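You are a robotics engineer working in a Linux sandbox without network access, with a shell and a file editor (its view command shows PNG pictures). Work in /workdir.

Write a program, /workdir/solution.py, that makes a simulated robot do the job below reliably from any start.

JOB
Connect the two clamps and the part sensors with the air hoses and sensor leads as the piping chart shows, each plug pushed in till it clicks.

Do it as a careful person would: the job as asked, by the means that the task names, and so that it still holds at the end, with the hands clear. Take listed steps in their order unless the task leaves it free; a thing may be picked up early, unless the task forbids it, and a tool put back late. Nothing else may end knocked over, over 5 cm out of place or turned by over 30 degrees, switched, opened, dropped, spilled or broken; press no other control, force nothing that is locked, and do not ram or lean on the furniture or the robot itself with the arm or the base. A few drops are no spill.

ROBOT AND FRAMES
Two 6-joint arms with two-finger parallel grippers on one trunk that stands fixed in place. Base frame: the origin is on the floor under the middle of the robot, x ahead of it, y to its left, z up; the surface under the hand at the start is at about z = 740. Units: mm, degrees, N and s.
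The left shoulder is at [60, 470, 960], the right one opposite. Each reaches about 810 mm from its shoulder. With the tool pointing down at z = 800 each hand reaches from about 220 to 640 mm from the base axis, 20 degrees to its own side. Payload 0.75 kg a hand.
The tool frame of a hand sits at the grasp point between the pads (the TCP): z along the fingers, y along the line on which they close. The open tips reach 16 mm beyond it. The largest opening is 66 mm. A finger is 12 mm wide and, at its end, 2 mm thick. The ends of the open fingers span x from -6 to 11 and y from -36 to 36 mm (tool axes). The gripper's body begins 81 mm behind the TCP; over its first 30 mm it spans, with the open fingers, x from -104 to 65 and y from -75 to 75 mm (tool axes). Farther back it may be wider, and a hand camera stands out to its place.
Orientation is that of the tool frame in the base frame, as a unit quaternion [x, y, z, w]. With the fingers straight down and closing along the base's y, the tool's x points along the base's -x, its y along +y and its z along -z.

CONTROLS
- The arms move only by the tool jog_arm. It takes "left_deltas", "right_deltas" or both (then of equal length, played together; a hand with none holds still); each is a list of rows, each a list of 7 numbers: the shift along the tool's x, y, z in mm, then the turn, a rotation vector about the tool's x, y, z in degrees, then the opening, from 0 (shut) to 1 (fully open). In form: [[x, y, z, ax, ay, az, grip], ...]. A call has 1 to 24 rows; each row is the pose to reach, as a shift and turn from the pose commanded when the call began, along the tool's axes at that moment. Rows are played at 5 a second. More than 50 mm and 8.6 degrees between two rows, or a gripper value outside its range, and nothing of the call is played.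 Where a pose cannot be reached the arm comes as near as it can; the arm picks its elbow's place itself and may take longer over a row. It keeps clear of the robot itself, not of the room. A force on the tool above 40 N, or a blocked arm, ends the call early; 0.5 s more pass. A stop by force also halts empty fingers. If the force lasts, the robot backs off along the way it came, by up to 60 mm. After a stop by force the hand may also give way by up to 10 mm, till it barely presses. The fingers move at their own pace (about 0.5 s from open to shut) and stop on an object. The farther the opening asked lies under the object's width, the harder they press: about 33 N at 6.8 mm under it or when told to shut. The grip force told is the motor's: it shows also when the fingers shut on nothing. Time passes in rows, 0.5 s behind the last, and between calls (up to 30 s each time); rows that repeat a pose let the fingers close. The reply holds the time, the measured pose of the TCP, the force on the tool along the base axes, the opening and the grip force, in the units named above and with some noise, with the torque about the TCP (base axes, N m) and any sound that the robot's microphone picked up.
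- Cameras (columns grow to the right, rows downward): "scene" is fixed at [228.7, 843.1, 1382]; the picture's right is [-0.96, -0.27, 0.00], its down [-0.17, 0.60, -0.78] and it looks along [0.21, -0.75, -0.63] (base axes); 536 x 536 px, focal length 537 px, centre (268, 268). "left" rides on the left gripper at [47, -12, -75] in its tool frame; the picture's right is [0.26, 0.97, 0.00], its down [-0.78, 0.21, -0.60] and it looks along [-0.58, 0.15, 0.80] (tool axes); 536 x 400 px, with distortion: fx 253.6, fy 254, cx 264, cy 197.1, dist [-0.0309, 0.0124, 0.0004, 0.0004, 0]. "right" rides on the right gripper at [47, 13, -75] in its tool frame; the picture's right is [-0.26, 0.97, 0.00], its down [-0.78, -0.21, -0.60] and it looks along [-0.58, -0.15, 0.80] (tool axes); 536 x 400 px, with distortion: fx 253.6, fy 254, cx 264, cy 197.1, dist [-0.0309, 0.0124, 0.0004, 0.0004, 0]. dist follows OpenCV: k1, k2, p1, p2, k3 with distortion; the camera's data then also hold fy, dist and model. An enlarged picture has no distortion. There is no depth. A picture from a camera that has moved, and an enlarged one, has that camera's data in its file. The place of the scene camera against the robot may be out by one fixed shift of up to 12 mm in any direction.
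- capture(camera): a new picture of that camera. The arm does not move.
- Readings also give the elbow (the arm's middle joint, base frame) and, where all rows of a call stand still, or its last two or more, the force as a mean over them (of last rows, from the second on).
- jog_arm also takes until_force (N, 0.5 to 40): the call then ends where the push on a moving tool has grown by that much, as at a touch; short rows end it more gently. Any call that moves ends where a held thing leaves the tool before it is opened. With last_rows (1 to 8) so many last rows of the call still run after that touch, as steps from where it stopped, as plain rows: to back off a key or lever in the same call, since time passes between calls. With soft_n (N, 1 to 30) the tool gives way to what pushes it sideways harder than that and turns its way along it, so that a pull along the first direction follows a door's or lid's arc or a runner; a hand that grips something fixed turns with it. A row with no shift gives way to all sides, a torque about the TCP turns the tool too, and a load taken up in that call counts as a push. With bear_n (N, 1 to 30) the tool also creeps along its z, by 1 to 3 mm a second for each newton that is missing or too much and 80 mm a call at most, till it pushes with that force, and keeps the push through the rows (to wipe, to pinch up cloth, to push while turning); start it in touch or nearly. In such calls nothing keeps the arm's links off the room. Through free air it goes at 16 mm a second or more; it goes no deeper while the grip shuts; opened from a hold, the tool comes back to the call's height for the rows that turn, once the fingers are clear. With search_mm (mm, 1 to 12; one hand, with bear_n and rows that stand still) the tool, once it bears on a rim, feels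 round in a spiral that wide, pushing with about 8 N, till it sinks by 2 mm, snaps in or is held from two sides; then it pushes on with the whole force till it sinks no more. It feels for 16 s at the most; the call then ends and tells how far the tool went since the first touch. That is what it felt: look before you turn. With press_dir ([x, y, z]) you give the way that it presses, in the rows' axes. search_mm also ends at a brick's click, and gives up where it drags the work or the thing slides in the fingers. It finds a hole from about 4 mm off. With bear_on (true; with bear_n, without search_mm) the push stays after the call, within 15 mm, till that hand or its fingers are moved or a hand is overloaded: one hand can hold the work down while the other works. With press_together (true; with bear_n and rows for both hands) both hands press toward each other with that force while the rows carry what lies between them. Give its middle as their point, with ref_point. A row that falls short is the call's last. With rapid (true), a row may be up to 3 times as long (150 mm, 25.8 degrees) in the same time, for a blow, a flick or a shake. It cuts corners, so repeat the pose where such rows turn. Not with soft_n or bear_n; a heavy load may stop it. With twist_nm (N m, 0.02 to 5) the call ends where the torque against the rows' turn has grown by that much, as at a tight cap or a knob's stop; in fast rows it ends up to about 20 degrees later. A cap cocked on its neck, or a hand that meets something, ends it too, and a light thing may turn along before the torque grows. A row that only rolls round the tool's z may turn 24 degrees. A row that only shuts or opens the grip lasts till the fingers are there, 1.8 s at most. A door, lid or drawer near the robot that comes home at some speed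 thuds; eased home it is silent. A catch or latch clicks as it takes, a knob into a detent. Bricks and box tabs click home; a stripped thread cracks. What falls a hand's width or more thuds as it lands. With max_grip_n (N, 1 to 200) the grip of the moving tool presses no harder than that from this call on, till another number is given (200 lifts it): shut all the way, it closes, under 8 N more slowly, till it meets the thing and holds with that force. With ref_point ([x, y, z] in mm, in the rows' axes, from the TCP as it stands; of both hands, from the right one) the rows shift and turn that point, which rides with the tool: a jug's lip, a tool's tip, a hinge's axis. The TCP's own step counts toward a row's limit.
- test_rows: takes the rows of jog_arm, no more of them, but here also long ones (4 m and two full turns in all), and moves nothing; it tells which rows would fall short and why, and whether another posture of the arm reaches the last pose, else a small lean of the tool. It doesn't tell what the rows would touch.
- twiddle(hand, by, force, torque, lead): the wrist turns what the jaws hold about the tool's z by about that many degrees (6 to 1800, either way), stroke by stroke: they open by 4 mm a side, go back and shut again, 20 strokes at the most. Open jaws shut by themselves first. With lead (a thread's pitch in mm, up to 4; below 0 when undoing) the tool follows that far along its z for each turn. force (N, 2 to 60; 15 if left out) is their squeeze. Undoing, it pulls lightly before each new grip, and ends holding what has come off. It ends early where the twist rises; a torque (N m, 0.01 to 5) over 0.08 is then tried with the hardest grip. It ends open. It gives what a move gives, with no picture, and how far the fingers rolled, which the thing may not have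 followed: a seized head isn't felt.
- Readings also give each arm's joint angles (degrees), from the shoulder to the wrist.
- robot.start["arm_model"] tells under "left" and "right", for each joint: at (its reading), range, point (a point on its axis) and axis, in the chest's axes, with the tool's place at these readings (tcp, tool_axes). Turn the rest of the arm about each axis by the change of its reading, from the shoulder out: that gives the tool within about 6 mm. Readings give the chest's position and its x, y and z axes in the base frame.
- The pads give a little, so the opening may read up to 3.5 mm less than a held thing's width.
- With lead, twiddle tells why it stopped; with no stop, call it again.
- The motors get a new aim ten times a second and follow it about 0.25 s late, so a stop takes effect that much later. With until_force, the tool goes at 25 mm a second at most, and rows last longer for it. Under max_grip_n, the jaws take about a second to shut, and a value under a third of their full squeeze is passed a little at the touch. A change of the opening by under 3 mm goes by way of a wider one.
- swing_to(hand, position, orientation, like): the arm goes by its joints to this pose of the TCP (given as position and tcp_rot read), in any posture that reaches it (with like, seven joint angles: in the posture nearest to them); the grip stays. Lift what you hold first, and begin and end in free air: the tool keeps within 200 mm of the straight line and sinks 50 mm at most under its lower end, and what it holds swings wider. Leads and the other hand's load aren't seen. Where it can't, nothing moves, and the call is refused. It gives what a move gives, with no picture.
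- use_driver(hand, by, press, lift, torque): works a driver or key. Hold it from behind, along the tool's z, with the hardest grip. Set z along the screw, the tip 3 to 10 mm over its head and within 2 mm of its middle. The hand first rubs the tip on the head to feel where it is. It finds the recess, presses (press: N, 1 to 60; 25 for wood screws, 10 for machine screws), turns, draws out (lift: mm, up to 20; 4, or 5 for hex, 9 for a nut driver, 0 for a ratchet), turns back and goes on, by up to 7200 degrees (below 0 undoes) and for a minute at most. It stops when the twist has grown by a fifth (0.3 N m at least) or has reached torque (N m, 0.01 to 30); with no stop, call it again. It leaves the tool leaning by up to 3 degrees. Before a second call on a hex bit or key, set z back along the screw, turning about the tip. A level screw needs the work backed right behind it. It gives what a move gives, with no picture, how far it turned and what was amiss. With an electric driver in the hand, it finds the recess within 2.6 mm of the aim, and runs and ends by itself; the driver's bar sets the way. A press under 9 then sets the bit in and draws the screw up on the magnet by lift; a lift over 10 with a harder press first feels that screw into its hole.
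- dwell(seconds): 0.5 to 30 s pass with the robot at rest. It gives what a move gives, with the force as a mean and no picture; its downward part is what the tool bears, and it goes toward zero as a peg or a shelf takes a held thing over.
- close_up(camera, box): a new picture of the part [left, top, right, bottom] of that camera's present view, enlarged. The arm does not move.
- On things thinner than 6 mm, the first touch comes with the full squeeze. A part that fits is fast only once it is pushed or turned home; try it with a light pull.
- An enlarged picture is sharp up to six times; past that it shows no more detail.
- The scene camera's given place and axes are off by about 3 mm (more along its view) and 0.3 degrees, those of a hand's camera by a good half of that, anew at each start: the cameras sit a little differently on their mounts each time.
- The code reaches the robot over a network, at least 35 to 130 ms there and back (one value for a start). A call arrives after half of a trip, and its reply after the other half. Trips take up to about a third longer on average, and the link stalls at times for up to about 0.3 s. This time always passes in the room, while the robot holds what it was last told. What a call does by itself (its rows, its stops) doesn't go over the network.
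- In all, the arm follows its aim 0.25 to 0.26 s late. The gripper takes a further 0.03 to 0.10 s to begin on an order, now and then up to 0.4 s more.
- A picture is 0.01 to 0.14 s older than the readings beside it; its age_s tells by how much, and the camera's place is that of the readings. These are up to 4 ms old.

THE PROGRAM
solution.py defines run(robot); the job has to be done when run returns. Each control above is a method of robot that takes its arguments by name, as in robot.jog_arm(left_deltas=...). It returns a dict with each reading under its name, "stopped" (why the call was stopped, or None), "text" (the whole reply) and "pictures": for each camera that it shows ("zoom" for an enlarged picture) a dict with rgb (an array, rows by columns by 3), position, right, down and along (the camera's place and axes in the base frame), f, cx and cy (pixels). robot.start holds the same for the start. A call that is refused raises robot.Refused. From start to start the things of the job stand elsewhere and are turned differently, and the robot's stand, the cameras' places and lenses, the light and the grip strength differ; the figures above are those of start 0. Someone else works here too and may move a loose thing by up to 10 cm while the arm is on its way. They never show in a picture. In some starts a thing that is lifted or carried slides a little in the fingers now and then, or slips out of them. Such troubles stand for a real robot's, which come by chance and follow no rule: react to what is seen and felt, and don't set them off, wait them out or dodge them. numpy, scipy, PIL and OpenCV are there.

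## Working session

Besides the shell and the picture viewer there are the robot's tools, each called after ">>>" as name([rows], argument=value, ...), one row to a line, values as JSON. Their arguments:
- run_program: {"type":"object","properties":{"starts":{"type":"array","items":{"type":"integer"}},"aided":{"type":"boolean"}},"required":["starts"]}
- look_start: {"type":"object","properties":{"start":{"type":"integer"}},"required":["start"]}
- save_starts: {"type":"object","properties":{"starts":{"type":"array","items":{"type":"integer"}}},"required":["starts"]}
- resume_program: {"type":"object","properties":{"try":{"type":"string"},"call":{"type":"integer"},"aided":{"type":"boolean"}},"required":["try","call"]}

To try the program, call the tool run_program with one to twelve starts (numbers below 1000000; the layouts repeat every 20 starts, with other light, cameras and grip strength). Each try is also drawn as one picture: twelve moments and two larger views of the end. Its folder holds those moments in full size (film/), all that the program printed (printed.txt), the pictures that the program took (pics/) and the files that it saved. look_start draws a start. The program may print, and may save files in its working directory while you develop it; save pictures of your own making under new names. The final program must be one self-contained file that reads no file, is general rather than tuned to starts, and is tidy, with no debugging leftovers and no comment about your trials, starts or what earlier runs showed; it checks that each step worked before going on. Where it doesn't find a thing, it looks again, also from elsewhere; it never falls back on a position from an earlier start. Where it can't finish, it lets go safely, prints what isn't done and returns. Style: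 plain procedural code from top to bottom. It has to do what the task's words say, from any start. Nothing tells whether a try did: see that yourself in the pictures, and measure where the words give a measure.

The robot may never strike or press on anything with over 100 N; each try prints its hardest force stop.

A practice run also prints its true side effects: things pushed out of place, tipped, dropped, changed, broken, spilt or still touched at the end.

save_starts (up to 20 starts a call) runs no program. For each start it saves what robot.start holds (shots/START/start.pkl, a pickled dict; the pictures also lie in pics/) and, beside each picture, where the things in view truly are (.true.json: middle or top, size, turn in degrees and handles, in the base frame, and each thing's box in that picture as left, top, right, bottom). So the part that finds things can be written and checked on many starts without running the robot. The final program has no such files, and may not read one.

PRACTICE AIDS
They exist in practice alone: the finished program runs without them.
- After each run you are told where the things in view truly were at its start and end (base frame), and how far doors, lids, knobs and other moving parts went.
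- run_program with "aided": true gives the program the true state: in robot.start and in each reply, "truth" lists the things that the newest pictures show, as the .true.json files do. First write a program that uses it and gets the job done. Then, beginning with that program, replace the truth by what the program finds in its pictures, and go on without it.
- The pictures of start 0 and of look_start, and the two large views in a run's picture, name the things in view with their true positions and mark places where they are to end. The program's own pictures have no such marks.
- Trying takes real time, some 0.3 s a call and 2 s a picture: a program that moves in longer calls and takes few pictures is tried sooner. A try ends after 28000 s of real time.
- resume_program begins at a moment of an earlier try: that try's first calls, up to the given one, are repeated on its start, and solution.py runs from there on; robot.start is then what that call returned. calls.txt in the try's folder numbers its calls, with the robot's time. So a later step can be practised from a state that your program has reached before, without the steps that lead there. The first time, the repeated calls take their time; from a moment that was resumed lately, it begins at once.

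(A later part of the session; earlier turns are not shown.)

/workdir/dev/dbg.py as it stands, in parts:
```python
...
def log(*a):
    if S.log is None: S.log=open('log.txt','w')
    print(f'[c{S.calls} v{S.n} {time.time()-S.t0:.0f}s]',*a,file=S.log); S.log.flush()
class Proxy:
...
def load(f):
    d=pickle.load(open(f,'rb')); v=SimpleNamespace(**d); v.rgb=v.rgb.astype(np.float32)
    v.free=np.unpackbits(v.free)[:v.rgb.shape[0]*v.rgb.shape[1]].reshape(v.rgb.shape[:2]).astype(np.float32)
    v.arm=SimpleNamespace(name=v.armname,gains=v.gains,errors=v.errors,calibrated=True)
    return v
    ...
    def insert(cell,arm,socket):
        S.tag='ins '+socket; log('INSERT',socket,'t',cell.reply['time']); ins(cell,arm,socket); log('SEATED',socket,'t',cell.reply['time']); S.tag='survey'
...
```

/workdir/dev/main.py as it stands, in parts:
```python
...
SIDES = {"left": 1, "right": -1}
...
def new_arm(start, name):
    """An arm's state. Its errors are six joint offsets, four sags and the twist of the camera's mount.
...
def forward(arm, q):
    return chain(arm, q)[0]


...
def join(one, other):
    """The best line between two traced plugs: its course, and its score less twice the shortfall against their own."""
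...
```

>>> run_program(starts=[72,73,74,77,78,79,83,86,88,89], aided=true)

```text
start 72: the program ran to its end; ended at 926 s after 570 calls; force stops 0; side effects: none; picture: runs/030_start72/film.png
truly, at the start (base frame, mm): blue air hose middle [312.0, 175.0, 744.0]; blue hose plug middle [307.0, 350.0, 748.0], turned -77.0 degrees; blue hose plug middle [316.0, 0.0, 748.0], turned -117.0 degrees; black air hose middle [353.0, 172.0, 744.0]; black hose plug middle [353.0, 347.0, 748.0], turned -126.0 degrees; black hose plug middle [353.0, -3.0, 748.0], turned -74.0 degrees; yellow sensor lead middle [471.0, 236.0, 744.0]; yellow sensor plug middle [485.0, 414.0, 748.0], turned -110.0 degrees; yellow sensor plug middle [456.0, 57.0, 748.0], turned -78.0 degrees; yellow sensor lead middle [427.0, 218.0, 744.0]; yellow sensor plug middle [437.0, 397.0, 748.0], turned -109.0 degrees; yellow sensor plug middle [418.0, 40.0, 748.0], turned -76.0 degrees; blue air hose middle [316.0, -340.0, 744.0]; blue hose plug middle [310.0, -165.0, 748.0], turned -77.0 degrees; blue hose plug middle [323.0, -515.0, 748.0], turned -116.0 degrees; black air hose middle [278.0, -217.0, 744.0]
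truly, at the end (base frame, mm): blue air hose middle [513.0, 60.0, 892.0]; blue hose plug middle [522.0, 4.0, 801.0], turned 114.0 degrees; blue hose plug middle [522.0, 107.0, 801.0], turned -177.0 degrees; black air hose middle [528.0, 65.0, 884.0]; black hose plug middle [522.0, -32.0, 801.0], turned 80.0 degrees; black hose plug middle [522.0, 160.0, 801.0], turned -173.0 degrees; yellow sensor lead middle [584.0, 58.0, 887.0]; yellow sensor plug middle [602.0, -32.0, 803.0], turned 24.0 degrees; yellow sensor plug middle [602.0, 112.0, 803.0], turned -154.0 degrees; yellow sensor lead middle [566.0, 114.0, 879.0]; yellow sensor plug middle [602.0, 4.0, 803.0], turned 9.0 degrees; yellow sensor plug middle [522.0, 215.0, 803.0], turned -169.0 degrees; blue air hose middle [521.0, -141.0, 891.0]; blue hose plug middle [522.0, -207.0, 801.0], turned -2.0 degrees; blue hose plug middle [522.0, -68.0, 801.0], turned 94.0 degrees; black air hose middle [518.0, -185.0, 890.0]
All eight lines are connected.

start 73: the program ran to its end; ended at 960 s after 592 calls; force stops 0; side effects: none; picture: runs/030_start73/film.png
truly, at the start (base frame, mm): blue air hose middle [255.0, 187.0, 744.0]; blue hose plug middle [252.0, 362.0, 748.0], turned -78.0 degrees; blue hose plug middle [258.0, 12.0, 748.0], turned -117.0 degrees; black air hose middle [328.0, 245.0, 744.0]; black hose plug middle [360.0, 417.0, 748.0], turned -138.0 degrees; black hose plug middle [296.0, 73.0, 748.0], turned -82.0 degrees; yellow sensor lead middle [416.0, 233.0, 744.0]; yellow sensor plug middle [421.0, 412.0, 748.0], turned -112.0 degrees; yellow sensor plug middle [406.0, 55.0, 748.0], turned -83.0 degrees; yellow sensor lead middle [406.0, 140.0, 746.0];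 yellow sensor plug middle [375.0, 316.0, 748.0], turned -59.0 degrees; yellow sensor plug middle [424.0, -38.0, 748.0], turned 136.0 degrees; blue air hose middle [247.0, -259.0, 744.0]; blue hose plug middle [253.0, -84.0, 748.0], turned -81.0 degrees; blue hose plug middle [242.0, -434.0, 748.0], turned -120.0 degrees; black air hose middle [311.0, -335.0, 744.0]
truly, at the end (base frame, mm): blue air hose middle [480.0, 52.0, 893.0]; blue hose plug middle [472.0, 4.0, 801.0], turned 109.0 degrees; blue hose plug middle [472.0, 107.0, 801.0], turned 155.0 degrees; black air hose middle [468.0, 65.0, 884.0]; black hose plug middle [472.0, -32.0, 801.0], turned 89.0 degrees; black hose plug middle [472.0, 160.0, 801.0], turned 170.0 degrees; yellow sensor lead middle [522.0, 113.0, 878.0]; yellow sensor plug middle [552.0, 4.0, 803.0], turned -18.0 degrees; yellow sensor plug middle [473.0, 215.0, 803.0], turned -143.0 degrees; yellow sensor lead middle [566.0, 34.0, 892.0]; yellow sensor plug middle [552.0, 112.0, 803.0], turned 0.0 degrees; yellow sensor plug middle [552.0, -32.0, 803.0], turned 96.0 degrees; blue air hose middle [469.0, -140.0, 891.0]; blue hose plug middle [472.0, -207.0, 801.0], turned 18.0 degrees; blue hose plug middle [472.0, -68.0, 801.0], turned 42.0 degrees; black air hose middle [471.0, -183.0, 890.0]
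All eight lines are connected.

start 74: the program ran to its end; ended at 988 s after 598 calls; force stops 0; side effects: none; picture: runs/030_start74/film.png
truly, at the start (base frame, mm): blue air hose middle [373.0, 241.0, 746.0]; blue hose plug middle [432.0, 405.0, 748.0], turned -17.0 degrees; blue hose plug middle [286.0, 91.0, 748.0], turned 145.0 degrees; black air hose middle [383.0, 255.0, 751.0]; black hose plug middle [412.0, 424.0, 748.0], turned -3.0 degrees; black hose plug middle [301.0, 105.0, 763.0], turned 138.0 degrees; yellow sensor lead middle [356.0, 176.0, 744.0]; yellow sensor plug middle [325.0, 352.0, 748.0], turned -91.0 degrees; yellow sensor plug middle [391.0, 1.0, 748.0], turned -55.0 degrees; yellow sensor lead middle [457.0, 191.0, 744.0]; yellow sensor plug middle [474.0, 369.0, 748.0], turned -111.0 degrees; yellow sensor plug middle [439.0, 13.0, 748.0], turned -79.0 degrees; blue air hose middle [310.0, -341.0, 744.0]; blue hose plug middle [311.0, -166.0, 748.0], turned -79.0 degrees; blue hose plug middle [309.0, -516.0, 748.0], turned -118.0 degrees; black air hose middle [336.0, -265.0, 744.0]
truly, at the end (base frame, mm): blue air hose middle [529.0, 40.0, 887.0]; blue hose plug middle [522.0, 107.0, 801.0], turned 19.0 degrees; blue hose plug middle [522.0, 4.0, 801.0], turned 68.0 degrees; black air hose middle [529.0, 55.0, 883.0]; black hose plug middle [522.0, -32.0, 801.0], turned -103.0 degrees; black hose plug middle [522.0, 160.0, 801.0], turned 17.0 degrees; yellow sensor lead middle [558.0, 113.0, 879.0]; yellow sensor plug middle [602.0, 4.0, 803.0], turned 76.0 degrees; yellow sensor plug middle [522.0, 215.0, 803.0], turned -171.0 degrees; yellow sensor lead middle [588.0, 55.0, 889.0]; yellow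 sensor plug middle [602.0, -32.0, 803.0], turned 45.0 degrees; yellow sensor plug middle [602.0, 112.0, 803.0], turned 180.0 degrees; blue air hose middle [516.0, -142.0, 890.0]; blue hose plug middle [522.0, -207.0, 801.0], turned 10.0 degrees; blue hose plug middle [522.0, -68.0, 801.0], turned 41.0 degrees; black air hose middle [517.0, -187.0, 890.0]
All eight lines are connected.

start 77: the program ran to its end; ended at 1026 s after 599 calls; force stops 0; side effects: none; picture: runs/030_start77/film.png
truly, at the start (base frame, mm): blue air hose middle [366.0, 251.0, 746.0]; blue hose plug middle [306.0, 416.0, 748.0], turned 106.0 degrees; blue hose plug middle [420.0, 85.0, 749.0], turned -72.0 degrees; black air hose middle [295.0, 135.0, 744.0]; black hose plug middle [296.0, 310.0, 748.0], turned 52.0 degrees; black hose plug middle [295.0, -40.0, 748.0], turned -80.0 degrees; yellow sensor lead middle [328.0, 140.0, 748.0]; yellow sensor plug middle [290.0, 314.0, 764.0], turned 103.0 degrees; yellow sensor plug middle [349.0, -37.0, 748.0], turned 23.0 degrees; yellow sensor lead middle [395.0, 175.0, 744.0]; yellow sensor plug middle [402.0, 354.0, 748.0], turned -116.0 degrees; yellow sensor plug middle [389.0, -4.0, 748.0], turned 87.0 degrees; blue air hose middle [238.0, -301.0, 744.0]; blue hose plug middle [227.0, -127.0, 748.0], turned -75.0 degrees; blue hose plug middle [248.0, -476.0, 748.0], turned -115.0 degrees; black air hose middle [281.0, -319.0, 744.0]
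truly, at the end (base frame, mm): blue air hose middle [483.0, 2.0, 892.0]; blue hose plug middle [472.0, 57.0, 801.0], turned -1.0 degrees; blue hose plug middle [472.0, -46.0, 801.0], turned 61.0 degrees; black air hose middle [473.0, 11.0, 884.0]; black hose plug middle [472.0, 110.0, 801.0], turned -13.0 degrees; black hose plug middle [472.0, -82.0, 801.0], turned 93.0 degrees; yellow sensor lead middle [504.0, 65.0, 874.0]; yellow sensor plug middle [552.0, -46.0, 803.0], turned 41.0 degrees; yellow sensor plug middle [472.0, 165.0, 803.0], turned -169.0 degrees; yellow sensor lead middle [531.0, 9.0, 885.0]; yellow sensor plug middle [551.0, -81.0, 803.0], turned 52.0 degrees; yellow sensor plug middle [552.0, 62.0, 803.0], turned -179.0 degrees; blue air hose middle [460.0, -201.0, 875.0]; blue hose plug middle [472.0, -257.0, 801.0], turned 17.0 degrees; blue hose plug middle [472.0, -118.0, 801.0], turned 37.0 degrees; black air hose middle [465.0, -230.0, 889.0]
left SHUT to 1: the plug has turned too far in the fingers
All eight lines are connected.

start 78: the program ran to its end; ended at 945 s after 570 calls; force stops 0; side effects: none; picture: runs/030_start78/film.png
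truly, at the start (base frame, mm): blue air hose middle [389.0, 282.0, 744.0]; blue hose plug middle [408.0, 456.0, 748.0], turned 90.0 degrees; blue hose plug middle [371.0, 108.0, 748.0], turned 105.0 degrees; black air hose middle [358.0, 149.0, 744.0]; black hose plug middle [360.0, 324.0, 748.0], turned 127.0 degrees; black hose plug middle [358.0, -26.0, 748.0], turned 83.0 degrees; yellow sensor lead middle [467.0, 233.0, 744.0]; yellow sensor plug middle [471.0, 412.0, 748.0], turned -107.0 degrees; yellow sensor plug middle [463.0, 55.0, 748.0], turned -74.0 degrees; yellow sensor lead middle [426.0, 176.0, 744.0]; yellow sensor plug middle [428.0, 355.0, 748.0], turned -106.0 degrees; yellow sensor plug middle [423.0, -3.0, 748.0], turned -74.0 degrees; blue air hose middle [299.0, -264.0, 744.0]; blue hose plug middle [286.0, -90.0, 748.0], turned -75.0 degrees; blue hose plug middle [311.0, -439.0, 748.0], turned -114.0 degrees; black air hose middle [429.0, -349.0, 746.0]
truly, at the end (base frame, mm): blue air hose middle [529.0, 54.0, 893.0]; blue hose plug middle [522.0, 107.0, 801.0], turned -10.0 degrees; blue hose plug middle [522.0, 4.0, 801.0], turned 113.0 degrees; black air hose middle [520.0, 68.0, 884.0]; black hose plug middle [522.0, -32.0, 801.0], turned 77.0 degrees; black hose plug middle [522.0, 160.0, 801.0], turned -178.0 degrees; yellow sensor lead middle [574.0, 113.0, 877.0]; yellow sensor plug middle [602.0, 4.0, 803.0], turned -11.0 degrees; yellow sensor plug middle [522.0, 215.0, 803.0], turned -163.0 degrees; yellow sensor lead middle [588.0, 56.0, 888.0]; yellow sensor plug middle [602.0, -32.0, 803.0], turned 47.0 degrees; yellow sensor plug middle [602.0, 112.0, 803.0], turned -179.0 degrees; blue air hose middle [521.0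, -140.0, 891.0]; blue hose plug middle [522.0, -207.0, 801.0], turned 6.0 degrees; blue hose plug middle [522.0, -68.0, 801.0], turned 73.0 degrees; black air hose middle [526.0, -181.0, 889.0]
All eight lines are connected.

start 79: the program ran to its end; ended at 903 s after 578 calls; force stops 0; side effects: none; picture: runs/030_start79/film.png
truly, at the start (base frame, mm): blue air hose middle [245.0, 109.0, 744.0]; blue hose plug middle [230.0, 284.0, 748.0], turned -74.0 degrees; blue hose plug middle [260.0, -65.0, 748.0], turned -113.0 degrees; black air hose middle [307.0, 107.0, 744.0]; black hose plug middle [306.0, 282.0, 748.0], turned -127.0 degrees; black hose plug middle [307.0, -68.0, 748.0], turned -72.0 degrees; yellow sensor lead middle [344.0, 71.0, 744.0]; yellow sensor plug middle [344.0, 250.0, 748.0], turned -106.0 degrees; yellow sensor plug middle [344.0, -108.0, 748.0], turned -73.0 degrees; yellow sensor lead middle [406.0, 58.0, 744.0]; yellow sensor plug middle [432.0, 236.0, 748.0], turned -114.0 degrees; yellow sensor plug middle [380.0, -119.0, 748.0], turned -81.0 degrees; blue air hose middle [255.0, -416.0, 744.0]; blue hose plug middle [253.0, -241.0, 748.0], turned -78.0 degrees; blue hose plug middle [257.0, -591.0, 748.0], turned -117.0 degrees; black air hose middle [280.0, -323.0, 744.0]
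truly, at the end (base frame, mm): blue air hose middle [481.0, -47.0, 893.0]; blue hose plug middle [472.0, 7.0, 801.0], turned 27.0 degrees; blue hose plug middle [472.0, -96.0, 801.0], turned 32.0 degrees; black air hose middle [471.0, -39.0, 883.0]; black hose plug middle [472.0, 60.0, 801.0], turned -1.0 degrees; black hose plug middle [472.0, -132.0, 801.0], turned 91.0 degrees; yellow sensor lead middle [557.0, -64.0, 895.0]; yellow sensor plug middle [552.0, 12.0, 803.0], turned -11.0 degrees; yellow sensor plug middle [552.0, -132.0, 803.0], turned 99.0 degrees; yellow sensor lead middle [519.0, 6.0, 878.0]; yellow sensor plug middle [472.0, 115.0, 803.0], turned -10.0 degrees; yellow sensor plug middle [552.0, -96.0, 803.0], turned 85.0 degrees; blue air hose middle [470.0, -239.0, 891.0]; blue hose plug middle [472.0, -168.0, 801.0], turned 59.0 degrees; black air hose middle [470.0, -285.0, 890.0]; black hose plug middle [472.0, -360.0, 801.0], turned 3.0 degrees
All eight lines are connected.

start 83: the program ran to its end; ended at 1010 s after 625 calls; force stops 0; side effects: none; picture: runs/030_start83/film.png
truly, at the start (base frame, mm): blue air hose middle [355.0, 230.0, 744.0]; blue hose plug middle [349.0, 405.0, 748.0], turned -78.0 degrees; blue hose plug middle [361.0, 55.0, 748.0], turned -113.0 degrees; black air hose middle [278.0, 140.0, 744.0]; black hose plug middle [273.0, 315.0, 748.0], turned -125.0 degrees; black hose plug middle [284.0, -35.0, 748.0], turned -70.0 degrees; yellow sensor lead middle [330.0, 108.0, 744.0]; yellow sensor plug middle [329.0, 287.0, 748.0], turned -105.0 degrees; yellow sensor plug middle [332.0, -71.0, 748.0], turned -73.0 degrees; yellow sensor lead middle [396.0, 115.0, 744.0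]; yellow sensor plug middle [379.0, 293.0, 748.0], turned -100.0 degrees; yellow sensor plug middle [413.0, -64.0, 748.0], turned -68.0 degrees; blue air hose middle [241.0, -339.0, 744.0]; blue hose plug middle [245.0, -164.0, 748.0], turned -80.0 degrees; blue hose plug middle [238.0, -514.0, 748.0], turned -119.0 degrees; black air hose middle [398.0, -401.0, 746.0]
truly, at the end (base frame, mm): blue air hose middle [483.0, -6.0, 890.0]; blue hose plug middle [472.0, -46.0, 801.0], turned 79.0 degrees; blue hose plug middle [472.0, 57.0, 801.0], turned 175.0 degrees; black air hose middle [467.0, 17.0, 884.0]; black hose plug middle [472.0, -82.0, 801.0], turned 93.0 degrees; black hose plug middle [472.0, 110.0, 801.0], turned 179.0 degrees; yellow sensor lead middle [539.0, 21.0, 870.0]; yellow sensor plug middle [552.0, -82.0, 803.0], turned 80.0 degrees; yellow sensor plug middle [552.0, 62.0, 803.0], turned -180.0 degrees; yellow sensor lead middle [507.0, 60.0, 877.0]; yellow sensor plug middle [552.0, -46.0, 803.0], turned -39.0 degrees; yellow sensor plug middle [472.0, 165.0, 803.0], turned -145.0 degrees; blue air hose middle [470.0, -189.0, 891.0]; blue hose plug middle [472.0, -257.0, 801.0], turned 30.0 degrees; blue hose plug middle [472.0, -118.0, 801.0], turned 54.0 degrees; black air hose middle [471.0, -234.0, 890.0]
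All eight lines are connected.

start 86: the program ran to its end; ended at 917 s after 570 calls; force stops 0; side effects: none; picture: runs/030_start86/film.png
truly, at the start (base frame, mm): blue air hose middle [247.0, 132.0, 744.0]; blue hose plug middle [252.0, 307.0, 748.0], turned -80.0 degrees; black air hose middle [353.0, 192.0, 746.0]; black hose plug middle [330.0, 365.0, 748.0], turned -83.0 degrees; black hose plug middle [368.0, 17.0, 748.0], turned 11.0 degrees; yellow sensor lead middle [347.0, 102.0, 744.0]; yellow sensor plug middle [357.0, 280.0, 748.0], turned 94.0 degrees; yellow sensor plug middle [349.0, -77.0, 748.0], turned -62.0 degrees; yellow sensor lead middle [404.0, 127.0, 744.0]; yellow sensor plug middle [397.0, 306.0, 748.0], turned -103.0 degrees; yellow sensor plug middle [412.0, -52.0, 748.0], turned -71.0 degrees; blue air hose middle [253.0, -356.0, 744.0]; blue hose plug middle [243.0, -181.0, 748.0], turned -75.0 degrees; blue hose plug middle [263.0, -530.0, 748.0], turned -115.0 degrees; black air hose middle [302.0, -340.0, 744.0]; black hose plug middle [305.0, -165.0, 748.0], turned -128.0 degrees
truly, at the end (base frame, mm): blue air hose middle [480.0, 2.0, 893.0]; blue hose plug middle [472.0, -46.0, 801.0], turned 105.0 degrees; blue hose plug middle [472.0, 57.0, 801.0], turned 154.0 degrees; black air hose middle [465.0, 17.0, 883.0]; black hose plug middle [472.0, -82.0, 801.0], turned 80.0 degrees; black hose plug middle [472.0, 110.0, 801.0], turned -170.0 degrees; yellow sensor lead middle [509.0, 64.0, 877.0]; yellow sensor plug middle [552.0, -46.0, 803.0], turned 67.0 degrees; yellow sensor plug middle [472.0, 165.0, 803.0], turned -173.0 degrees; yellow sensor lead middle [565.0, -12.0,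 893.0]; yellow sensor plug middle [552.0, 62.0, 803.0], turned -1.0 degrees; yellow sensor plug middle [552.0, -82.0, 803.0], turned 148.0 degrees; blue air hose middle [466.0, -191.0, 890.0]; blue hose plug middle [472.0, -257.0, 801.0], turned 29.0 degrees; blue hose plug middle [472.0, -118.0, 801.0], turned 41.0 degrees; black air hose middle [467.0, -236.0, 890.0]
All eight lines are connected.

start 88: the program ran to its end; ended at 918 s after 587 calls; force stops 0; side effects: none; picture: runs/030_start88/film.png
truly, at the start (base frame, mm): blue air hose middle [243.0, 308.0, 744.0]; blue hose plug middle [240.0, 483.0, 748.0], turned -78.0 degrees; blue hose plug middle [245.0, 133.0, 748.0], turned -117.0 degrees; black air hose middle [294.0, 300.0, 744.0]; black hose plug middle [285.0, 474.0, 748.0], turned -124.0 degrees; black hose plug middle [303.0, 125.0, 748.0], turned -69.0 degrees; yellow sensor lead middle [353.0, 307.0, 744.0]; yellow sensor plug middle [354.0, 486.0, 748.0], turned -106.0 degrees; yellow sensor plug middle [352.0, 128.0, 748.0], turned -73.0 degrees; yellow sensor lead middle [404.0, 283.0, 744.0]; yellow sensor plug middle [396.0, 462.0, 748.0], turned -103.0 degrees; yellow sensor plug middle [413.0, 105.0, 748.0], turned -70.0 degrees; blue air hose middle [237.0, -137.0, 744.0]; blue hose plug middle [235.0, 38.0, 748.0], turned -78.0 degrees; blue hose plug middle [239.0, -312.0, 748.0], turned -117.0 degrees; black air hose middle [290.0, -139.0, 744.0]
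truly, at the end (base frame, mm): blue air hose middle [478.0, 155.0, 894.0]; blue hose plug middle [472.0, 104.0, 801.0], turned 150.0 degrees; blue hose plug middle [472.0, 207.0, 801.0], turned 163.0 degrees; black air hose middle [468.0, 162.0, 883.0]; black hose plug middle [472.0, 260.0, 801.0], turned -2.0 degrees; black hose plug middle [472.0, 68.0, 801.0], turned 93.0 degrees; yellow sensor lead middle [510.0, 214.0, 878.0]; yellow sensor plug middle [552.0, 104.0, 803.0], turned 20.0 degrees; yellow sensor plug middle [473.0, 315.0, 803.0], turned -180.0 degrees; yellow sensor lead middle [559.0, 138.0, 895.0]; yellow sensor plug middle [552.0, 212.0, 803.0], turned 0.0 degrees; yellow sensor plug middle [552.0, 68.0, 803.0], turned 146.0 degrees; blue air hose middle [468.0, -40.0, 891.0]; blue hose plug middle [472.0, -107.0, 801.0], turned 16.0 degrees; blue hose plug middle [472.0, 32.0, 801.0], turned 41.0 degrees; black air hose middle [470.0, -84.0, 890.0]
left PART to B: the left arm was stopped: stopped in row 8 (left hand): the held thing left the tool; the commanded pose is now the measured one
All eight lines are connected.

start 89: the program ran to its end; ended at 981 s after 597 calls; force stops 0; side effects: none; picture: runs/030_start89/film.png
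truly, at the start (base frame, mm): blue air hose middle [284.0, 94.0, 744.0]; blue hose plug middle [290.0, 269.0, 748.0], turned -81.0 degrees; blue hose plug middle [277.0, -81.0, 748.0], turned -120.0 degrees; black air hose middle [342.0, 107.0, 744.0]; black hose plug middle [339.0, 282.0, 748.0], turned -126.0 degrees; black hose plug middle [345.0, -68.0, 748.0], turned -71.0 degrees; yellow sensor lead middle [386.0, 113.0, 744.0]; yellow sensor plug middle [378.0, 292.0, 748.0], turned -103.0 degrees; yellow sensor plug middle [395.0, -65.0, 748.0], turned -70.0 degrees; yellow sensor lead middle [460.0, 177.0, 744.0]; yellow sensor plug middle [482.0, 354.0, 748.0], turned 106.0 degrees; yellow sensor plug middle [462.0, -2.0, 748.0], turned 91.0 degrees; blue air hose middle [290.0, -348.0, 744.0]; blue hose plug middle [294.0, -173.0, 748.0], turned -80.0 degrees; blue hose plug middle [286.0, -523.0, 748.0], turned -119.0 degrees; black air hose middle [452.0, -423.0, 746.0]
truly, at the end (base frame, mm): blue air hose middle [528.0, 9.0, 894.0]; blue hose plug middle [522.0, -46.0, 801.0], turned 130.0 degrees; blue hose plug middle [522.0, 57.0, 801.0], turned 168.0 degrees; black air hose middle [517.0, 15.0, 883.0]; black hose plug middle [522.0, 110.0, 801.0], turned 66.0 degrees; black hose plug middle [522.0, -82.0, 801.0], turned -160.0 degrees; yellow sensor lead middle [571.0, 58.0, 879.0]; yellow sensor plug middle [522.0, 165.0, 803.0], turned -12.0 degrees; yellow sensor plug middle [602.0, -46.0, 803.0], turned 93.0 degrees; yellow sensor lead middle [607.0, -13.0, 894.0]; yellow sensor plug middle [602.0, 62.0, 803.0], turned -1.0 degrees; yellow sensor plug middle [602.0, -82.0, 803.0], turned 92.0 degrees; blue air hose middle [522.0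, -191.0, 891.0]; blue hose plug middle [522.0, -257.0, 801.0], turned -1.0 degrees; blue hose plug middle [522.0, -118.0, 801.0], turned 87.0 degrees; black air hose middle [519.0, -228.0, 890.0]
All eight lines are connected.
```

```bash
cd /workdir && cat > tmp/takes3.py <<'EOF'
import sys,re,glob,numpy as np
rows=[]
for f in sorted(sum([glob.glob(f'/workdir/runs/{r}_start*/log.txt') for r in sys.argv[1:]],[])):
    run=f.split('/')[-2]
    L=open(f).read().split('\n')
    for i,l in enumerate(L):
        if '  room' in l:
            d=[];held=None
            for x in L[i+1:i+12]:
                if '  held' in x: held=x; break
                if ' drive ' in x: d.append(x)
            if held is None: print('no held',run,l); continue
            g=lambda x,k:np.array(eval(re.search(k+r' (\[.*?\])',x)[1]))
            d=d[:-1]
            m=re.search(r'held (\S+) \[(.*?)\] \[(.*?)\] w (\S+)',held); tip=np.array(m[2].split(),float); a=np.radians(np.array(m[3].split(),float))
            ax=np.array([np.sin(a[0]),0,np.cos(a[0])]); col=[x for x in L[:i] if 'TAKE' in x][-1].split()
            stem=10 if ('PART' in ' '.join(col) or 'ARM' in ' '.join(col) or col[4] in 'ABCD') else 14
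            gp=tip-(stem+17)*ax
            rows.append((run,int(d[-1].split()[0][2:]),len(d)-1,[g(x,'F')[2] for x in d],g(d[-1],'err')[2],gp[0],gp[2],float(m[4])))
rows.sort(key=lambda r:-max(r[3]))
for r in rows[:25]: print(r[0],r[1],r[2],np.round(r[3],1),*[f'{x:.1f}' for x in r[4:]])
print(len(rows),np.bincount([r[2] for r in rows]))
print(np.percentile([[max(r[3]),r[5],r[6]] for r in rows],[0,5,25,50,75,90,95,99,100],axis=0).round(1))
rows.sort(key=lambda r:-r[6])
for r in rows[:8]: print(r[0],r[1],r[2],np.round(r[3],1),*[f'{x:.1f}' for x in r[4:]])
EOF
python3 tmp/takes3.py 030; python3 tmp/takes3.py 028 | tail -19
```

```text
030_start86 365 3 [ 3.7  3.3  9.5 19.2] 5.5 2.3 16.7 14.5
030_start83 394 2 [ 4.5 10.3 18.7] 2.7 3.7 17.8 14.7
030_start88 326 3 [ 1.9  2.9  7.7 17.5] 4.2 2.1 15.4 14.6
030_start86 268 3 [ 2.2  3.4  9.7 17.3] 5.8 2.9 17.1 14.3
030_start72 235 3 [ 2.2  3.3  9.6 16.9] 4.4 1.6 15.8 14.2
030_start74 301 3 [ 2.   6.7  9.9 16.9] 5.6 3.2 16.6 16.1
030_start83 540 2 [ 3.2  8.1 16.4] 2.1 4.1 16.6 16.2
030_start79 244 2 [ 3.   4.1 15.5] 3.3 1.9 17.5 14.3
030_start79 377 2 [ 1.8  3.2 14.8] 1.6 3.3 14.5 15.7
030_start77 400 2 [ 2.1  8.  14.2] 3.7 2.1 17.1 14.4
030_start86 233 3 [ 2.   3.   5.6 14.1] 3.8 2.9 13.9 16.1
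030_start78 368 3 [ 4.2  3.6  4.9 13.8] 3.2 2.4 13.6 16.2
030_start86 100 3 [ 2.6  3.4  5.7 13.2] 2.7 2.7 12.9 16.6
030_start77 106 3 [ 2.9  2.6  7.6 12.4] 1.7 1.9 12.3 16.4
030_start72 41 3 [ 2.8  3.   6.9 12.2] 4.6 1.0 15.9 14.5
030_start72 507 3 [ 3.3  3.9  3.1 12.2] 1.5 1.3 11.1 16.7
030_start79 311 2 [ 1.9  4.4 12. ] 2.4 3.8 15.9 14.7
030_start74 370 3 [ 3.   3.3  8.9 11.9] 2.7 3.3 14.2 16.7
030_start83 103 3 [ 3.4  3.   3.8 11.9] 2.5 3.6 13.8 16.2
030_start86 504 3 [ 3.   3.2  3.7 11.6] 2.2 2.5 12.1 16.8
030_start73 189 3 [ 2.7  1.9  2.3 11.5] 3.4 2.0 12.7 15.7
030_start77 536 3 [ 3.4  3.3  3.2 10.8] 3.5 2.1 12.6 16.4
030_start74 133 2 [ 2.4  5.4 10.6] 3.2 5.1 18.2 15.8
030_start74 441 3 [ 2.5  2.2  4.9 10.4] 2.6 1.9 13.2 16.7
030_start74 515 3 [3.1 2.6 5.4 9.5] 1.7 3.2 11.6 17.1
162 [  0   0   7 155]
[[ 1.9 -2.5  7.6]
 [ 2.2  1.2  8.7]
 [ 2.8  2.2  9.8]
 [ 3.6  2.8 10.4]
 [ 7.1  3.6 11.6]
 [12.   4.1 14.2]
 [14.8  4.4 15.9]
 [18.   5.4 17.6]
 [19.2 10.9 18.2]]
030_start74 133 2 [ 2.4  5.4 10.6] 3.2 5.1 18.2 15.8
030_start83 394 2 [ 4.5 10.3 18.7] 2.7 3.7 17.8 14.7
030_start79 244 2 [ 3.   4.1 15.5] 3.3 1.9 17.5 14.3
030_start77 400 2 [ 2.1  8.  14.2] 3.7 2.1 17.1 14.4
030_start86 268 3 [ 2.2  3.4  9.7 17.3] 5.8 2.9 17.1 14.3
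030_start86 365 3 [ 3.7  3.3  9.5 19.2] 5.5 2.3 16.7 14.5
030_start83 540 2 [ 3.2  8.1 16.4] 2.1 4.1 16.6 16.2
030_start74 301 3 [ 2.   6.7  9.9 16.9] 5.6 3.2 16.6 16.1
028_start54 228 1 [2.4 6.6] 0.6 2.1 10.8 16.4
161 [  0 161]
[[ 1.4 -1.1  6.2]
 [ 2.1  0.2  8.5]
 [ 2.6  2.1  9.5]
 [ 3.1  2.8 10.4]
 [ 5.   3.3 11. ]
 [ 7.8  4.  12.6]
 [13.4  4.4 14.5]
 [23.1  5.2 16.3]
 [26.5  6.2 18.3]]
028_start59 233 1 [ 3.3 25.6] 5.0 3.6 18.3 14.1
028_start54 260 1 [1.9 2.8] -0.2 3.3 16.7 14.2
028_start57 362 1 [ 2.5 21.3] 5.3 3.4 16.0 14.8
028_start54 293 1 [ 2.3 15.2] 4.8 4.0 15.6 16.6
028_start53 163 1 [ 1.8 10.3] 4.3 0.9 15.1 14.5
028_start58 483 1 [ 2.7 21.5] 5.0 2.1 15.0 16.2
028_start59 359 1 [ 2.4 26.5] 3.2 5.2 14.8 15.6
028_start53 367 1 [ 2.7 13.4] 4.2 1.7 14.7 14.5
```

```bash
cd /workdir && cat > tmp/takes4.py <<'EOF'
import sys,re,glob,numpy as np,pickle
sys.path.insert(0,'/workdir/dev')
from dbg import *
rows=[]
st=pickle.load(open('/workdir/shots/0/start.pkl','rb'))
arms={n:new_arm(st,n) for n in SIDES}
for f in sorted(sum([glob.glob(f'/workdir/runs/{r}_start*/log.txt') for r in sys.argv[1:]],[])):
    run=f.split('/')[-2]
    L=open(f).read().split('\n')
    for i,l in enumerate(L):
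        if '  room' in l:
            d=[];held=None
            for x in L[i+1:i+12]:
                if '  held' in x: held=x; break
                if 'TROUBLE' in x: break
                if ' drive ' in x: d.append(x)
            if held is None: print('no held',run,l); continue
            g=lambda x,k:np.array(eval(re.search(k+r' (\[.*?\])',x)[1]))
            d=d[:-1]
            m=re.search(r'held (\S+) \[(.*?)\] \[(.*?)\] w (\S+)',held); tip=np.array(m[2].split(),float); a=np.radians(np.array(m[3].split(),float))
            ax=np.array([np.sin(a[0]),0,np.cos(a[0])]); tk=[x for x in L[:i] if 'TAKE' in x][-1]; col=tk.split()
            stem=10 if ('PART' in tk or 'ARM' in tk or col[4] in 'ABCD') else 14
            gp=tip-(stem+17)*ax
            arm=arms['left' if ' left ' in d[-1] else 'right']; T=forward(arm,np.radians(g(d[-1],' q')))
            room=float(l.split()[-1]); op=np.clip(2*room-8,23,32)
            goal=g(d[-1],'(?:left|right)')
            rows.append((run,int(d[-1].split()[0][2:]),len(d)-1,max(g(x,'F')[2] for x in d),g(d[-1],'err')[2],gp[2],float(m[4]),np.degrees(np.arcsin(abs(T[2,1]))),np.degrees(np.arccos(-T[2,2])),op,goal[2],stem))
rows.sort(key=lambda r:-r[5])
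print('run call n F errz depth width roll lean opening goalz stem')
for r in rows[:22]: print(r[0],r[1],r[2],*[f'{x:.1f}' for x in r[3:]])
a=np.array([r[3:] for r in rows])
low=a[:,7]<761
for lo,hi in((0,3),(3,7),(7,12),(12,18),(18,40)):
    s=low&(a[:,4]>=lo)&(a[:,4]<hi)
    if s.sum(): print('roll',lo,hi,'n',s.sum(),'F',np.percentile(a[s,0],[50,90]).round(1),'depth',np.percentile(a[s,2],[10,50,90,100]).round(1))
EOF
python3 tmp/takes4.py 030; python3 tmp/takes4.py 024 025
```

```text
run call n F errz depth width roll lean opening goalz stem
030_start74 133 2 10.6 3.2 18.2 15.8 0.3 7.6 23.0 770.0 10.0
030_start83 394 2 18.7 2.7 17.8 14.7 17.7 38.2 32.0 758.0 14.0
030_start79 244 2 15.5 3.3 17.5 14.3 17.7 37.2 32.0 758.0 10.0
030_start77 400 2 14.2 3.7 17.1 14.4 17.8 24.9 32.0 759.0 14.0
030_start86 268 3 17.3 5.8 17.1 14.3 2.0 2.1 23.0 768.0 10.0
030_start86 365 3 19.2 5.5 16.7 14.5 16.9 37.8 23.0 756.0 14.0
030_start83 540 2 16.4 2.1 16.6 16.2 12.2 41.7 32.0 758.0 14.0
030_start74 301 3 16.9 5.6 16.6 16.1 0.4 34.0 23.0 756.0 14.0
030_start79 311 2 12.0 2.4 15.9 14.7 17.6 24.1 32.0 760.0 14.0
030_start72 41 3 12.2 4.6 15.9 14.5 12.3 30.8 32.0 756.0 10.0
030_start72 235 3 16.9 4.4 15.8 14.2 24.4 40.8 23.0 754.0 10.0
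030_start79 213 3 9.3 3.8 15.7 14.3 0.9 3.4 23.0 768.0 10.0
030_start88 326 3 17.5 4.2 15.4 14.6 17.3 27.9 32.0 757.0 14.0
030_start86 302 3 9.2 4.9 14.9 14.7 18.4 37.9 32.0 757.0 14.0
030_start79 377 2 14.8 1.6 14.5 15.7 12.2 30.6 32.0 758.0 14.0
030_start83 192 3 8.5 4.0 14.3 14.5 18.1 27.9 23.0 758.0 10.0
030_start74 370 3 11.9 2.7 14.2 16.7 5.9 34.3 32.0 756.0 14.0
030_start77 241 3 7.6 2.9 14.1 16.0 5.4 33.8 24.0 755.0 10.0
030_start86 233 3 14.1 3.8 13.9 16.1 6.0 22.8 32.0 758.0 10.0
030_start83 103 3 11.9 2.5 13.8 16.2 6.2 33.3 32.0 758.0 10.0
030_start78 368 3 13.8 3.2 13.6 16.2 5.7 34.2 32.0 754.0 14.0
030_start88 393 3 7.2 4.1 13.6 14.8 17.5 24.3 23.0 757.0 14.0
roll 0 3 n 50 F [4.7 9. ] depth [ 9.9 10.7 12.1 16.6]
roll 3 7 n 15 F [ 7.9 13.2] depth [11.  12.1 14.  14.2]
roll 7 12 n 3 F [ 7.5 10.7] depth [11.4 12.5 12.7 12.7]
roll 12 18 n 10 F [15.2 18.8] depth [14.4 16.3 17.6 17.8]
roll 18 40 n 4 F [ 9.  14.6] depth [12.7 14.6 15.6 15.8]
no held 024_start11 [c139 v36 362s]   room 11.0
no held 024_start3 [c616 v138 1496s]   room 11.0
no held 025_start32 [c340 v83 880s]   room 23.0
no held 025_start38 [c459 v107 1149s]   room 23.0
run call n F errz depth width roll lean opening goalz stem
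024_start3 439 1 28.5 5.4 21.7 14.3 18.0 37.9 32.0 755.0 14.0
024_start14 123 1 14.4 4.8 16.6 14.1 1.1 7.3 23.0 768.0 10.0
024_start3 199 1 7.9 4.5 15.8 16.1 0.1 1.3 23.0 768.0 10.0
024_start17 345 1 15.5 8.1 15.7 14.8 16.6 25.1 23.0 756.0 14.0
025_start36 231 1 9.2 6.5 15.0 14.4 23.8 45.9 23.0 755.0 10.0
024_start8 340 1 8.4 4.3 14.8 16.2 0.0 25.0 23.0 762.0 14.0
025_start32 505 1 21.3 5.8 14.7 15.7 12.0 36.9 32.0 754.0 14.0
025_start32 223 1 14.2 4.4 14.6 15.8 11.7 41.2 23.0 754.0 10.0
025_start39 235 1 22.1 3.7 14.6 14.8 18.2 37.6 23.0 756.0 10.0
025_start26 262 1 15.9 4.4 14.4 14.3 0.0 0.6 23.0 769.0 10.0
025_start30 134 1 8.8 3.2 14.2 14.2 0.3 3.9 23.0 771.0 10.0
025_start39 207 1 8.6 2.6 14.1 15.7 0.1 2.6 23.0 769.0 10.0
025_start35 101 1 7.2 4.6 14.0 14.6 17.3 32.5 24.0 756.0 10.0
024_start2 116 1 2.3 0.4 13.6 14.6 14.2 14.3 23.0 770.0 10.0
024_start14 278 1 7.0 2.1 13.5 16.5 0.3 34.0 23.0 757.0 14.0
025_start26 345 1 19.0 3.5 13.4 16.2 11.1 35.5 32.0 757.0 14.0
025_start38 334 1 15.0 3.5 13.4 16.5 5.6 35.3 32.0 754.0 14.0
025_start32 358 1 20.3 3.4 13.3 16.6 5.7 34.6 32.0 754.0 14.0
024_start17 468 1 20.3 3.9 13.2 15.6 11.5 35.7 32.0 755.0 14.0
025_start38 210 1 12.2 3.6 13.2 16.2 6.5 34.7 32.0 754.0 10.0
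025_start21 163 1 8.4 3.3 12.8 16.1 6.2 23.0 32.0 755.0 10.0
025_start25 158 1 11.6 2.9 12.8 14.4 24.1 45.9 23.0 757.0 10.0
roll 0 3 n 85 F [4.  8.4] depth [ 9.5 10.4 11.7 13.5]
roll 3 7 n 40 F [ 9.  14.6] depth [10.  11.6 12.6 13.4]
roll 7 12 n 4 F [17.4 19.9] depth [12.3 13.3 14.3 14.6]
roll 12 18 n 12 F [15.  21.4] depth [11.6 12.5 14.6 15.7]
roll 18 40 n 8 F [10. 24.] depth [11.8 12.7 17.  21.7]
```

```bash
cd /workdir && grep -n -A6 "c340 v83 .*room" runs/025_start32/log.txt | cut -c1-260; grep -n -A6 "c459 v107 .*room" runs/025_start38/log.txt | cut -c1-260; echo; grep -n -B14 "TROUBLE" runs/030_start88/log.txt | cut -c1-230; echo; grep -n -B16 "TROUBLE" runs/030_start77/log.txt | cut -c1-230; grep -n -B8 "TROUBLE" runs/028_start59/log.txt | cut -c1-230
```

```text
468:[c340 v83 880s]   room 23.0
469-[c341 v83 882s]   drive right [304.0, -189.0, 769.0] len 26 err [-2.1, -0.8, -1.2] dq [0.14, 0.02, 0.48, 1.05, -0.21, -1.11] q [35.0, 24.0, 132.0, 83.0, 28.0, 46.0] F [-3.0, -2.5, 2.2]
470-[c342 v83 883s]   drive right [304.0, -179.0, 754.0] len 18 err [0.2, -2.2, 2.1] dq [-0.39, -0.47, 0.15, -1.4, 0.24, 0.75] q [36.0, 27.0, 130.0, 85.0, 28.0, 44.0] F [-5.0, -9.4, 10.5]
471-[c343 v83 884s]   reply jog_arm stopped in row 1 (right hand): the force on the tool passed its limit at 40 N (the readings are from after the stop); the commanded pose is now the measured one | heard None []
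472-[c343 v83 884s] TROUBLE Trouble('the right arm was stopped: stopped in row 1 (right hand): the force on the tool passed its limit at 40 N (the readings are from after the stop); the commanded pose is now the measured one')
473-[c345 v83 886s]   swing right [35.0, 27.0, 129.0, 84.0, 28.0, 42.0] dq [0.2, 0.8, 0.4, -0.1, -0.1, -0.2]
474-[c347 v83 888s]   drive right [305.0, -204.0, 794.0] len 45 err [3.0, -0.6, 1.7] dq [-0.41, -0.09, -0.48, -1.14, 0.37, 0.77] q [31.0, 19.0, 133.0, 71.0, 31.0, 55.0] F [3.7, 3.3, -4.4]
613:[c459 v107 1149s]   room 23.0
614-[c460 v107 1151s]   drive right [456.0, -185.0, 769.0] len 29 err [-0.2, -0.2, -0.8] dq [0.04, 0.08, 0.03, 0.11, -0.15, 0.05] q [28.0, 34.0, 111.0, 73.0, 20.0, 68.0] F [-4.7, -3.3, 1.8]
615-[c461 v107 1152s]   drive right [460.0, -176.0, 755.0] len 17 err [0.5, -2.2, 3.9] dq [-0.37, -0.66, 0.45, 0.22, 0.28, -0.52] q [28.0, 36.0, 109.0, 75.0, 20.0, 65.0] F [-9.8, -10.1, 14.2]
616-[c462 v107 1153s]   reply jog_arm stopped in row 1 (right hand): the force on the tool passed its limit at 40 N (the readings are from after the stop); the commanded pose is now the measured one | heard None []
617-[c462 v107 1153s] TROUBLE Trouble('the right arm was stopped: stopped in row 1 (right hand): the force on the tool passed its limit at 40 N (the readings are from after the stop); the commanded pose is now the measured one')
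618-[c464 v107 1155s]   swing right [27.0, 35.0, 108.0, 78.0, 20.0, 68.0] dq [-0.2, 1.1, 0.3, 0.4, -0.4, -0.1]
619-[c466 v107 1157s]   drive right [450.0, -198.0, 796.0] len 45 err [-1.4, -0.0, 0.5] dq [-0.07, -0.15, 0.25, 0.52, 0.32, -0.58] q [26.0, 28.0, 114.0, 70.0, 22.0, 69.0] F [3.7, 2.6, -4.2]

51-[c32 v13 67s]    offer 5.3 yellow [-115, 426, 8] left PART 1.8 None
52-[c32 v13 67s]    offer 3.6 yellow [-159, 66, 11] left PART 1.9 None
53-[c32 v13 67s]    offer 4.2 yellow [-159, 66, 11] left PART 1.9 [-149, 357, 9]
54-[c32 v13 67s] TAKE left PART [-159, 66, 11] [0.01, -1.0, 0.03] cost 1.9 left 56.0 [0.0, 0.03, 1.0] t 63.2
55-[c35 v13 76s]   drive left [353.0, 166.0, 794.0] len 273 err [-0.8, -0.3, -0.6] dq [-0.2, -0.04, 0.27, -0.67, -0.39, 0.16] q [-33.0, 25.0, 122.0, -71.0, 31.0, -62.0] F [0.3, -0.1, 2.2]
56-[c36 v14 77s]   near (array([-0.6, -1.4, -1.8]), 2) 0.2s
57-[c36 v14 77s]   room 23.0
58-[c37 v14 78s]   drive left [353.0, 148.0, 771.0] len 28 err [-0.3, 0.9, -1.4] dq [0.08, 0.19, -0.15, 0.79, 0.16, -0.4] q [-35.0, 30.0, 118.0, -69.0, 29.0, -63.0] F [-3.1, 3.6, 3.1]
59-[c38 v14 80s]   drive left [353.0, 142.0, 761.0] len 11 err [-0.3, 1.1, -0.8] dq [0.06, 0.05, -0.05, 0.84, 0.06, -0.87] q [-36.0, 32.0, 117.0, -71.0, 29.0, -62.0] F [-2.6, 1.8, 3.7]
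60-[c39 v14 80s]   drive left [353.0, 140.0, 758.0] len 3 err [-0.5, 1.4, -0.6] dq [0.09, -0.0, -0.02, 0.97, 0.12, -0.9] q [-36.0, 33.0, 116.0, -72.0, 29.0, -62.0] F [-3.1, 3.1, 4.2]
61-[c40 v14 81s]   drive left [353.0, 138.0, 756.0] len 4 err [1.1, 0.3, 0.4] dq [0.11, -0.03, -0.05, -0.0, -0.03, 0.32] q [-37.0, 33.0, 116.0, -73.0, 28.0, -60.0] F [-0.4, 2.5, 1.9]
62-[c42 v14 85s]   drive left [354.0, 138.0, 796.0] len 40 err [-1.5, 1.0, -0.7] dq [0.01, -0.07, 0.35, -0.31, -0.03, 0.55] q [-37.0, 27.0, 117.0, -63.0, 30.0, -71.0] F [4.0, -2.8, -4.6]
63-[c43 v15 87s]   held 0.77 [26.4 -0.1 25.6] [56.6 -1.2] w 16.4
64-[c44 v15 89s]   reply jog_arm stopped in row 8 (left hand): the held thing left the tool; the commanded pose is now the measured one | heard None []
65:[c44 v15 89s] TROUBLE Trouble('the left arm was stopped: stopped in row 8 (left hand): the held thing left the tool; the commanded pose is now the measured one')

398-[c301 v65 720s]    offer 7.8 blue [-86, 171, 10] 1 5.7 [-248, 229, 9]
399-[c301 v65 720s] TAKE left SHUT [-86, 171, 10] [0.32, -0.95, -0.01] cost 5.2 left 73.0 [-0.38, -0.14, 0.91] t 528.9
400-[c304 v65 727s]   swing left [-48.0, -11.0, 127.0, -99.0, -8.0, 37.0] dq [0.2, 0.2, 1.0, -1.9, 0.0, 1.9]
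401-[c305 v65 730s]   drive left [396.0, 102.0, 796.0] len 273 err [-3.0, 3.3, -2.7] dq [-0.3, -0.0, 0.65, 1.06, -0.37, -1.25] q [-55.0, 31.0, 105.0, -139.0, -27.0, -14.0] F [-0.1, -0.9, 2.1]
402-[c306 v66 731s]   near (array([-0. ,  0.2, -0.9]), 4) 0.2s
403-[c306 v66 731s]   room 11.0
404-[c307 v66 733s]   drive left [408.0, 96.0, 773.0] len 27 err [-2.6, 0.0, 1.0] dq [-0.03, -0.37, 0.26, -1.33, -0.02, 1.04] q [-54.0, 37.0, 98.0, -144.0, -31.0, -8.0] F [-4.6, 5.9, 1.6]
405-[c308 v66 734s]   drive left [413.0, 95.0, 762.0] len 14 err [-0.2, -0.1, -0.9] dq [-0.07, 0.2, -0.2, -0.04, -0.26, -0.29] q [-54.0, 39.0, 96.0, -142.0, -30.0, -10.0] F [-3.3, 4.1, 3.5]
406-[c309 v66 735s]   drive left [415.0, 95.0, 760.0] len 2 err [1.4, -0.1, 0.8] dq [0.17, -0.04, -0.08, -0.07, 0.17, 0.53] q [-53.0, 40.0, 96.0, -142.0, -30.0, -9.0] F [-2.0, 3.5, 2.9]
407-[c310 v66 736s]   drive left [416.0, 95.0, 757.0] len 3 err [1.4, -0.6, 3.3] dq [0.02, -0.32, -0.07, 0.21, -0.16, 0.16] q [-53.0, 40.0, 96.0, -141.0, -30.0, -10.0] F [-6.7, 7.9, 8.9]
408-[c313 v66 741s]   drive left [417.0, 93.0, 800.0] len 40 err [-0.8, 0.7, 0.5] dq [0.06, -0.16, 0.05, -0.66, -0.22, 0.43] q [-53.0, 35.0, 96.0, -147.0, -34.0, -4.0] F [0.3, -1.7, -4.4]
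409-[c314 v67 742s]   held 0.66 [31.1 -0.8 16.1] [82.5 -1.3] w 14.8
410-[c316 v67 756s]   drive left [461.0, 61.0, 836.0] len 66 err [0.8, 0.5, -1.9] dq [0.23, 0.04, 0.44, 0.83, 0.36, -0.23] q [-63.0, 52.0, 91.0, -73.0, -68.0, 38.0] F [-3.9, 5.5, 3.5]
411-[c316 v67 756s] INSERT left SHUT t 562.0
412-[c317 v68 759s]   held 0.72 [30.9  0.3 16.2] [82.8 -1.5] w 14.8
413-[c317 v68 759s]   socket 0.4 (array([0.5, 0.3, 0.2]), 'TIP', array([ 0.4,  1.5, 11.1]))
414:[c317 v68 759s] TROUBLE Trouble('the plug has turned too far in the fingers')
90-[c61 v19 177s]      5  0.27 - [27, 20, 56] [0.98, -0.21, 0.03] w 11.7 to [150, 165, 32]
91-[c61 v19 177s]      6 left PART 1.0 - [40, 162, 52] [-0.0, -0.0, -1.0] w 24.9 mate 0
92-[c61 v19 177s] TAKE B [-165, -5, 8] [-0.95, -0.26, -0.15] cost 1.5 right 56.0 [-0.15, -0.04, 0.99] t 115.0
93-[c63 v19 183s]   drive right [390.0, -143.0, 799.0] len 230 err [0.8, -1.1, -1.5] dq [-0.17, 0.54, -0.6, 0.01, 0.59, 0.16] q [40.0, 51.0, 64.0, 10.0, 89.0, 23.0] F [-2.3, -2.4, 2.4]
94-[c64 v20 184s]   near (array([1.4, 0.4, 0.9]), 8) 0.2s
95-[c64 v20 184s]   room 23.0
96-[c65 v20 187s]   drive right [376.0, -146.0, 780.0] len 23 err [1.5, 1.6, 0.7] dq [0.02, -0.09, -0.1, 0.04, -0.37, -0.11] q [42.0, 45.0, 77.0, 8.0, 73.0, 22.0] F [7.1, 5.3, -4.1]
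97-[c66 v20 190s]   drive right [371.0, -147.0, 763.0] len 19 err [-0.2, 0.9, 1.1] dq [-0.03, -0.28, 0.28, 0.32, -0.34, -0.03] q [43.0, 46.0, 79.0, 8.0, 71.0, 22.0] F [1.4, 0.6, 2.4]
98:[c68 v20 195s] TROUBLE Trouble('the fingers closed to 4.9 mm, not on the plug alone')
```

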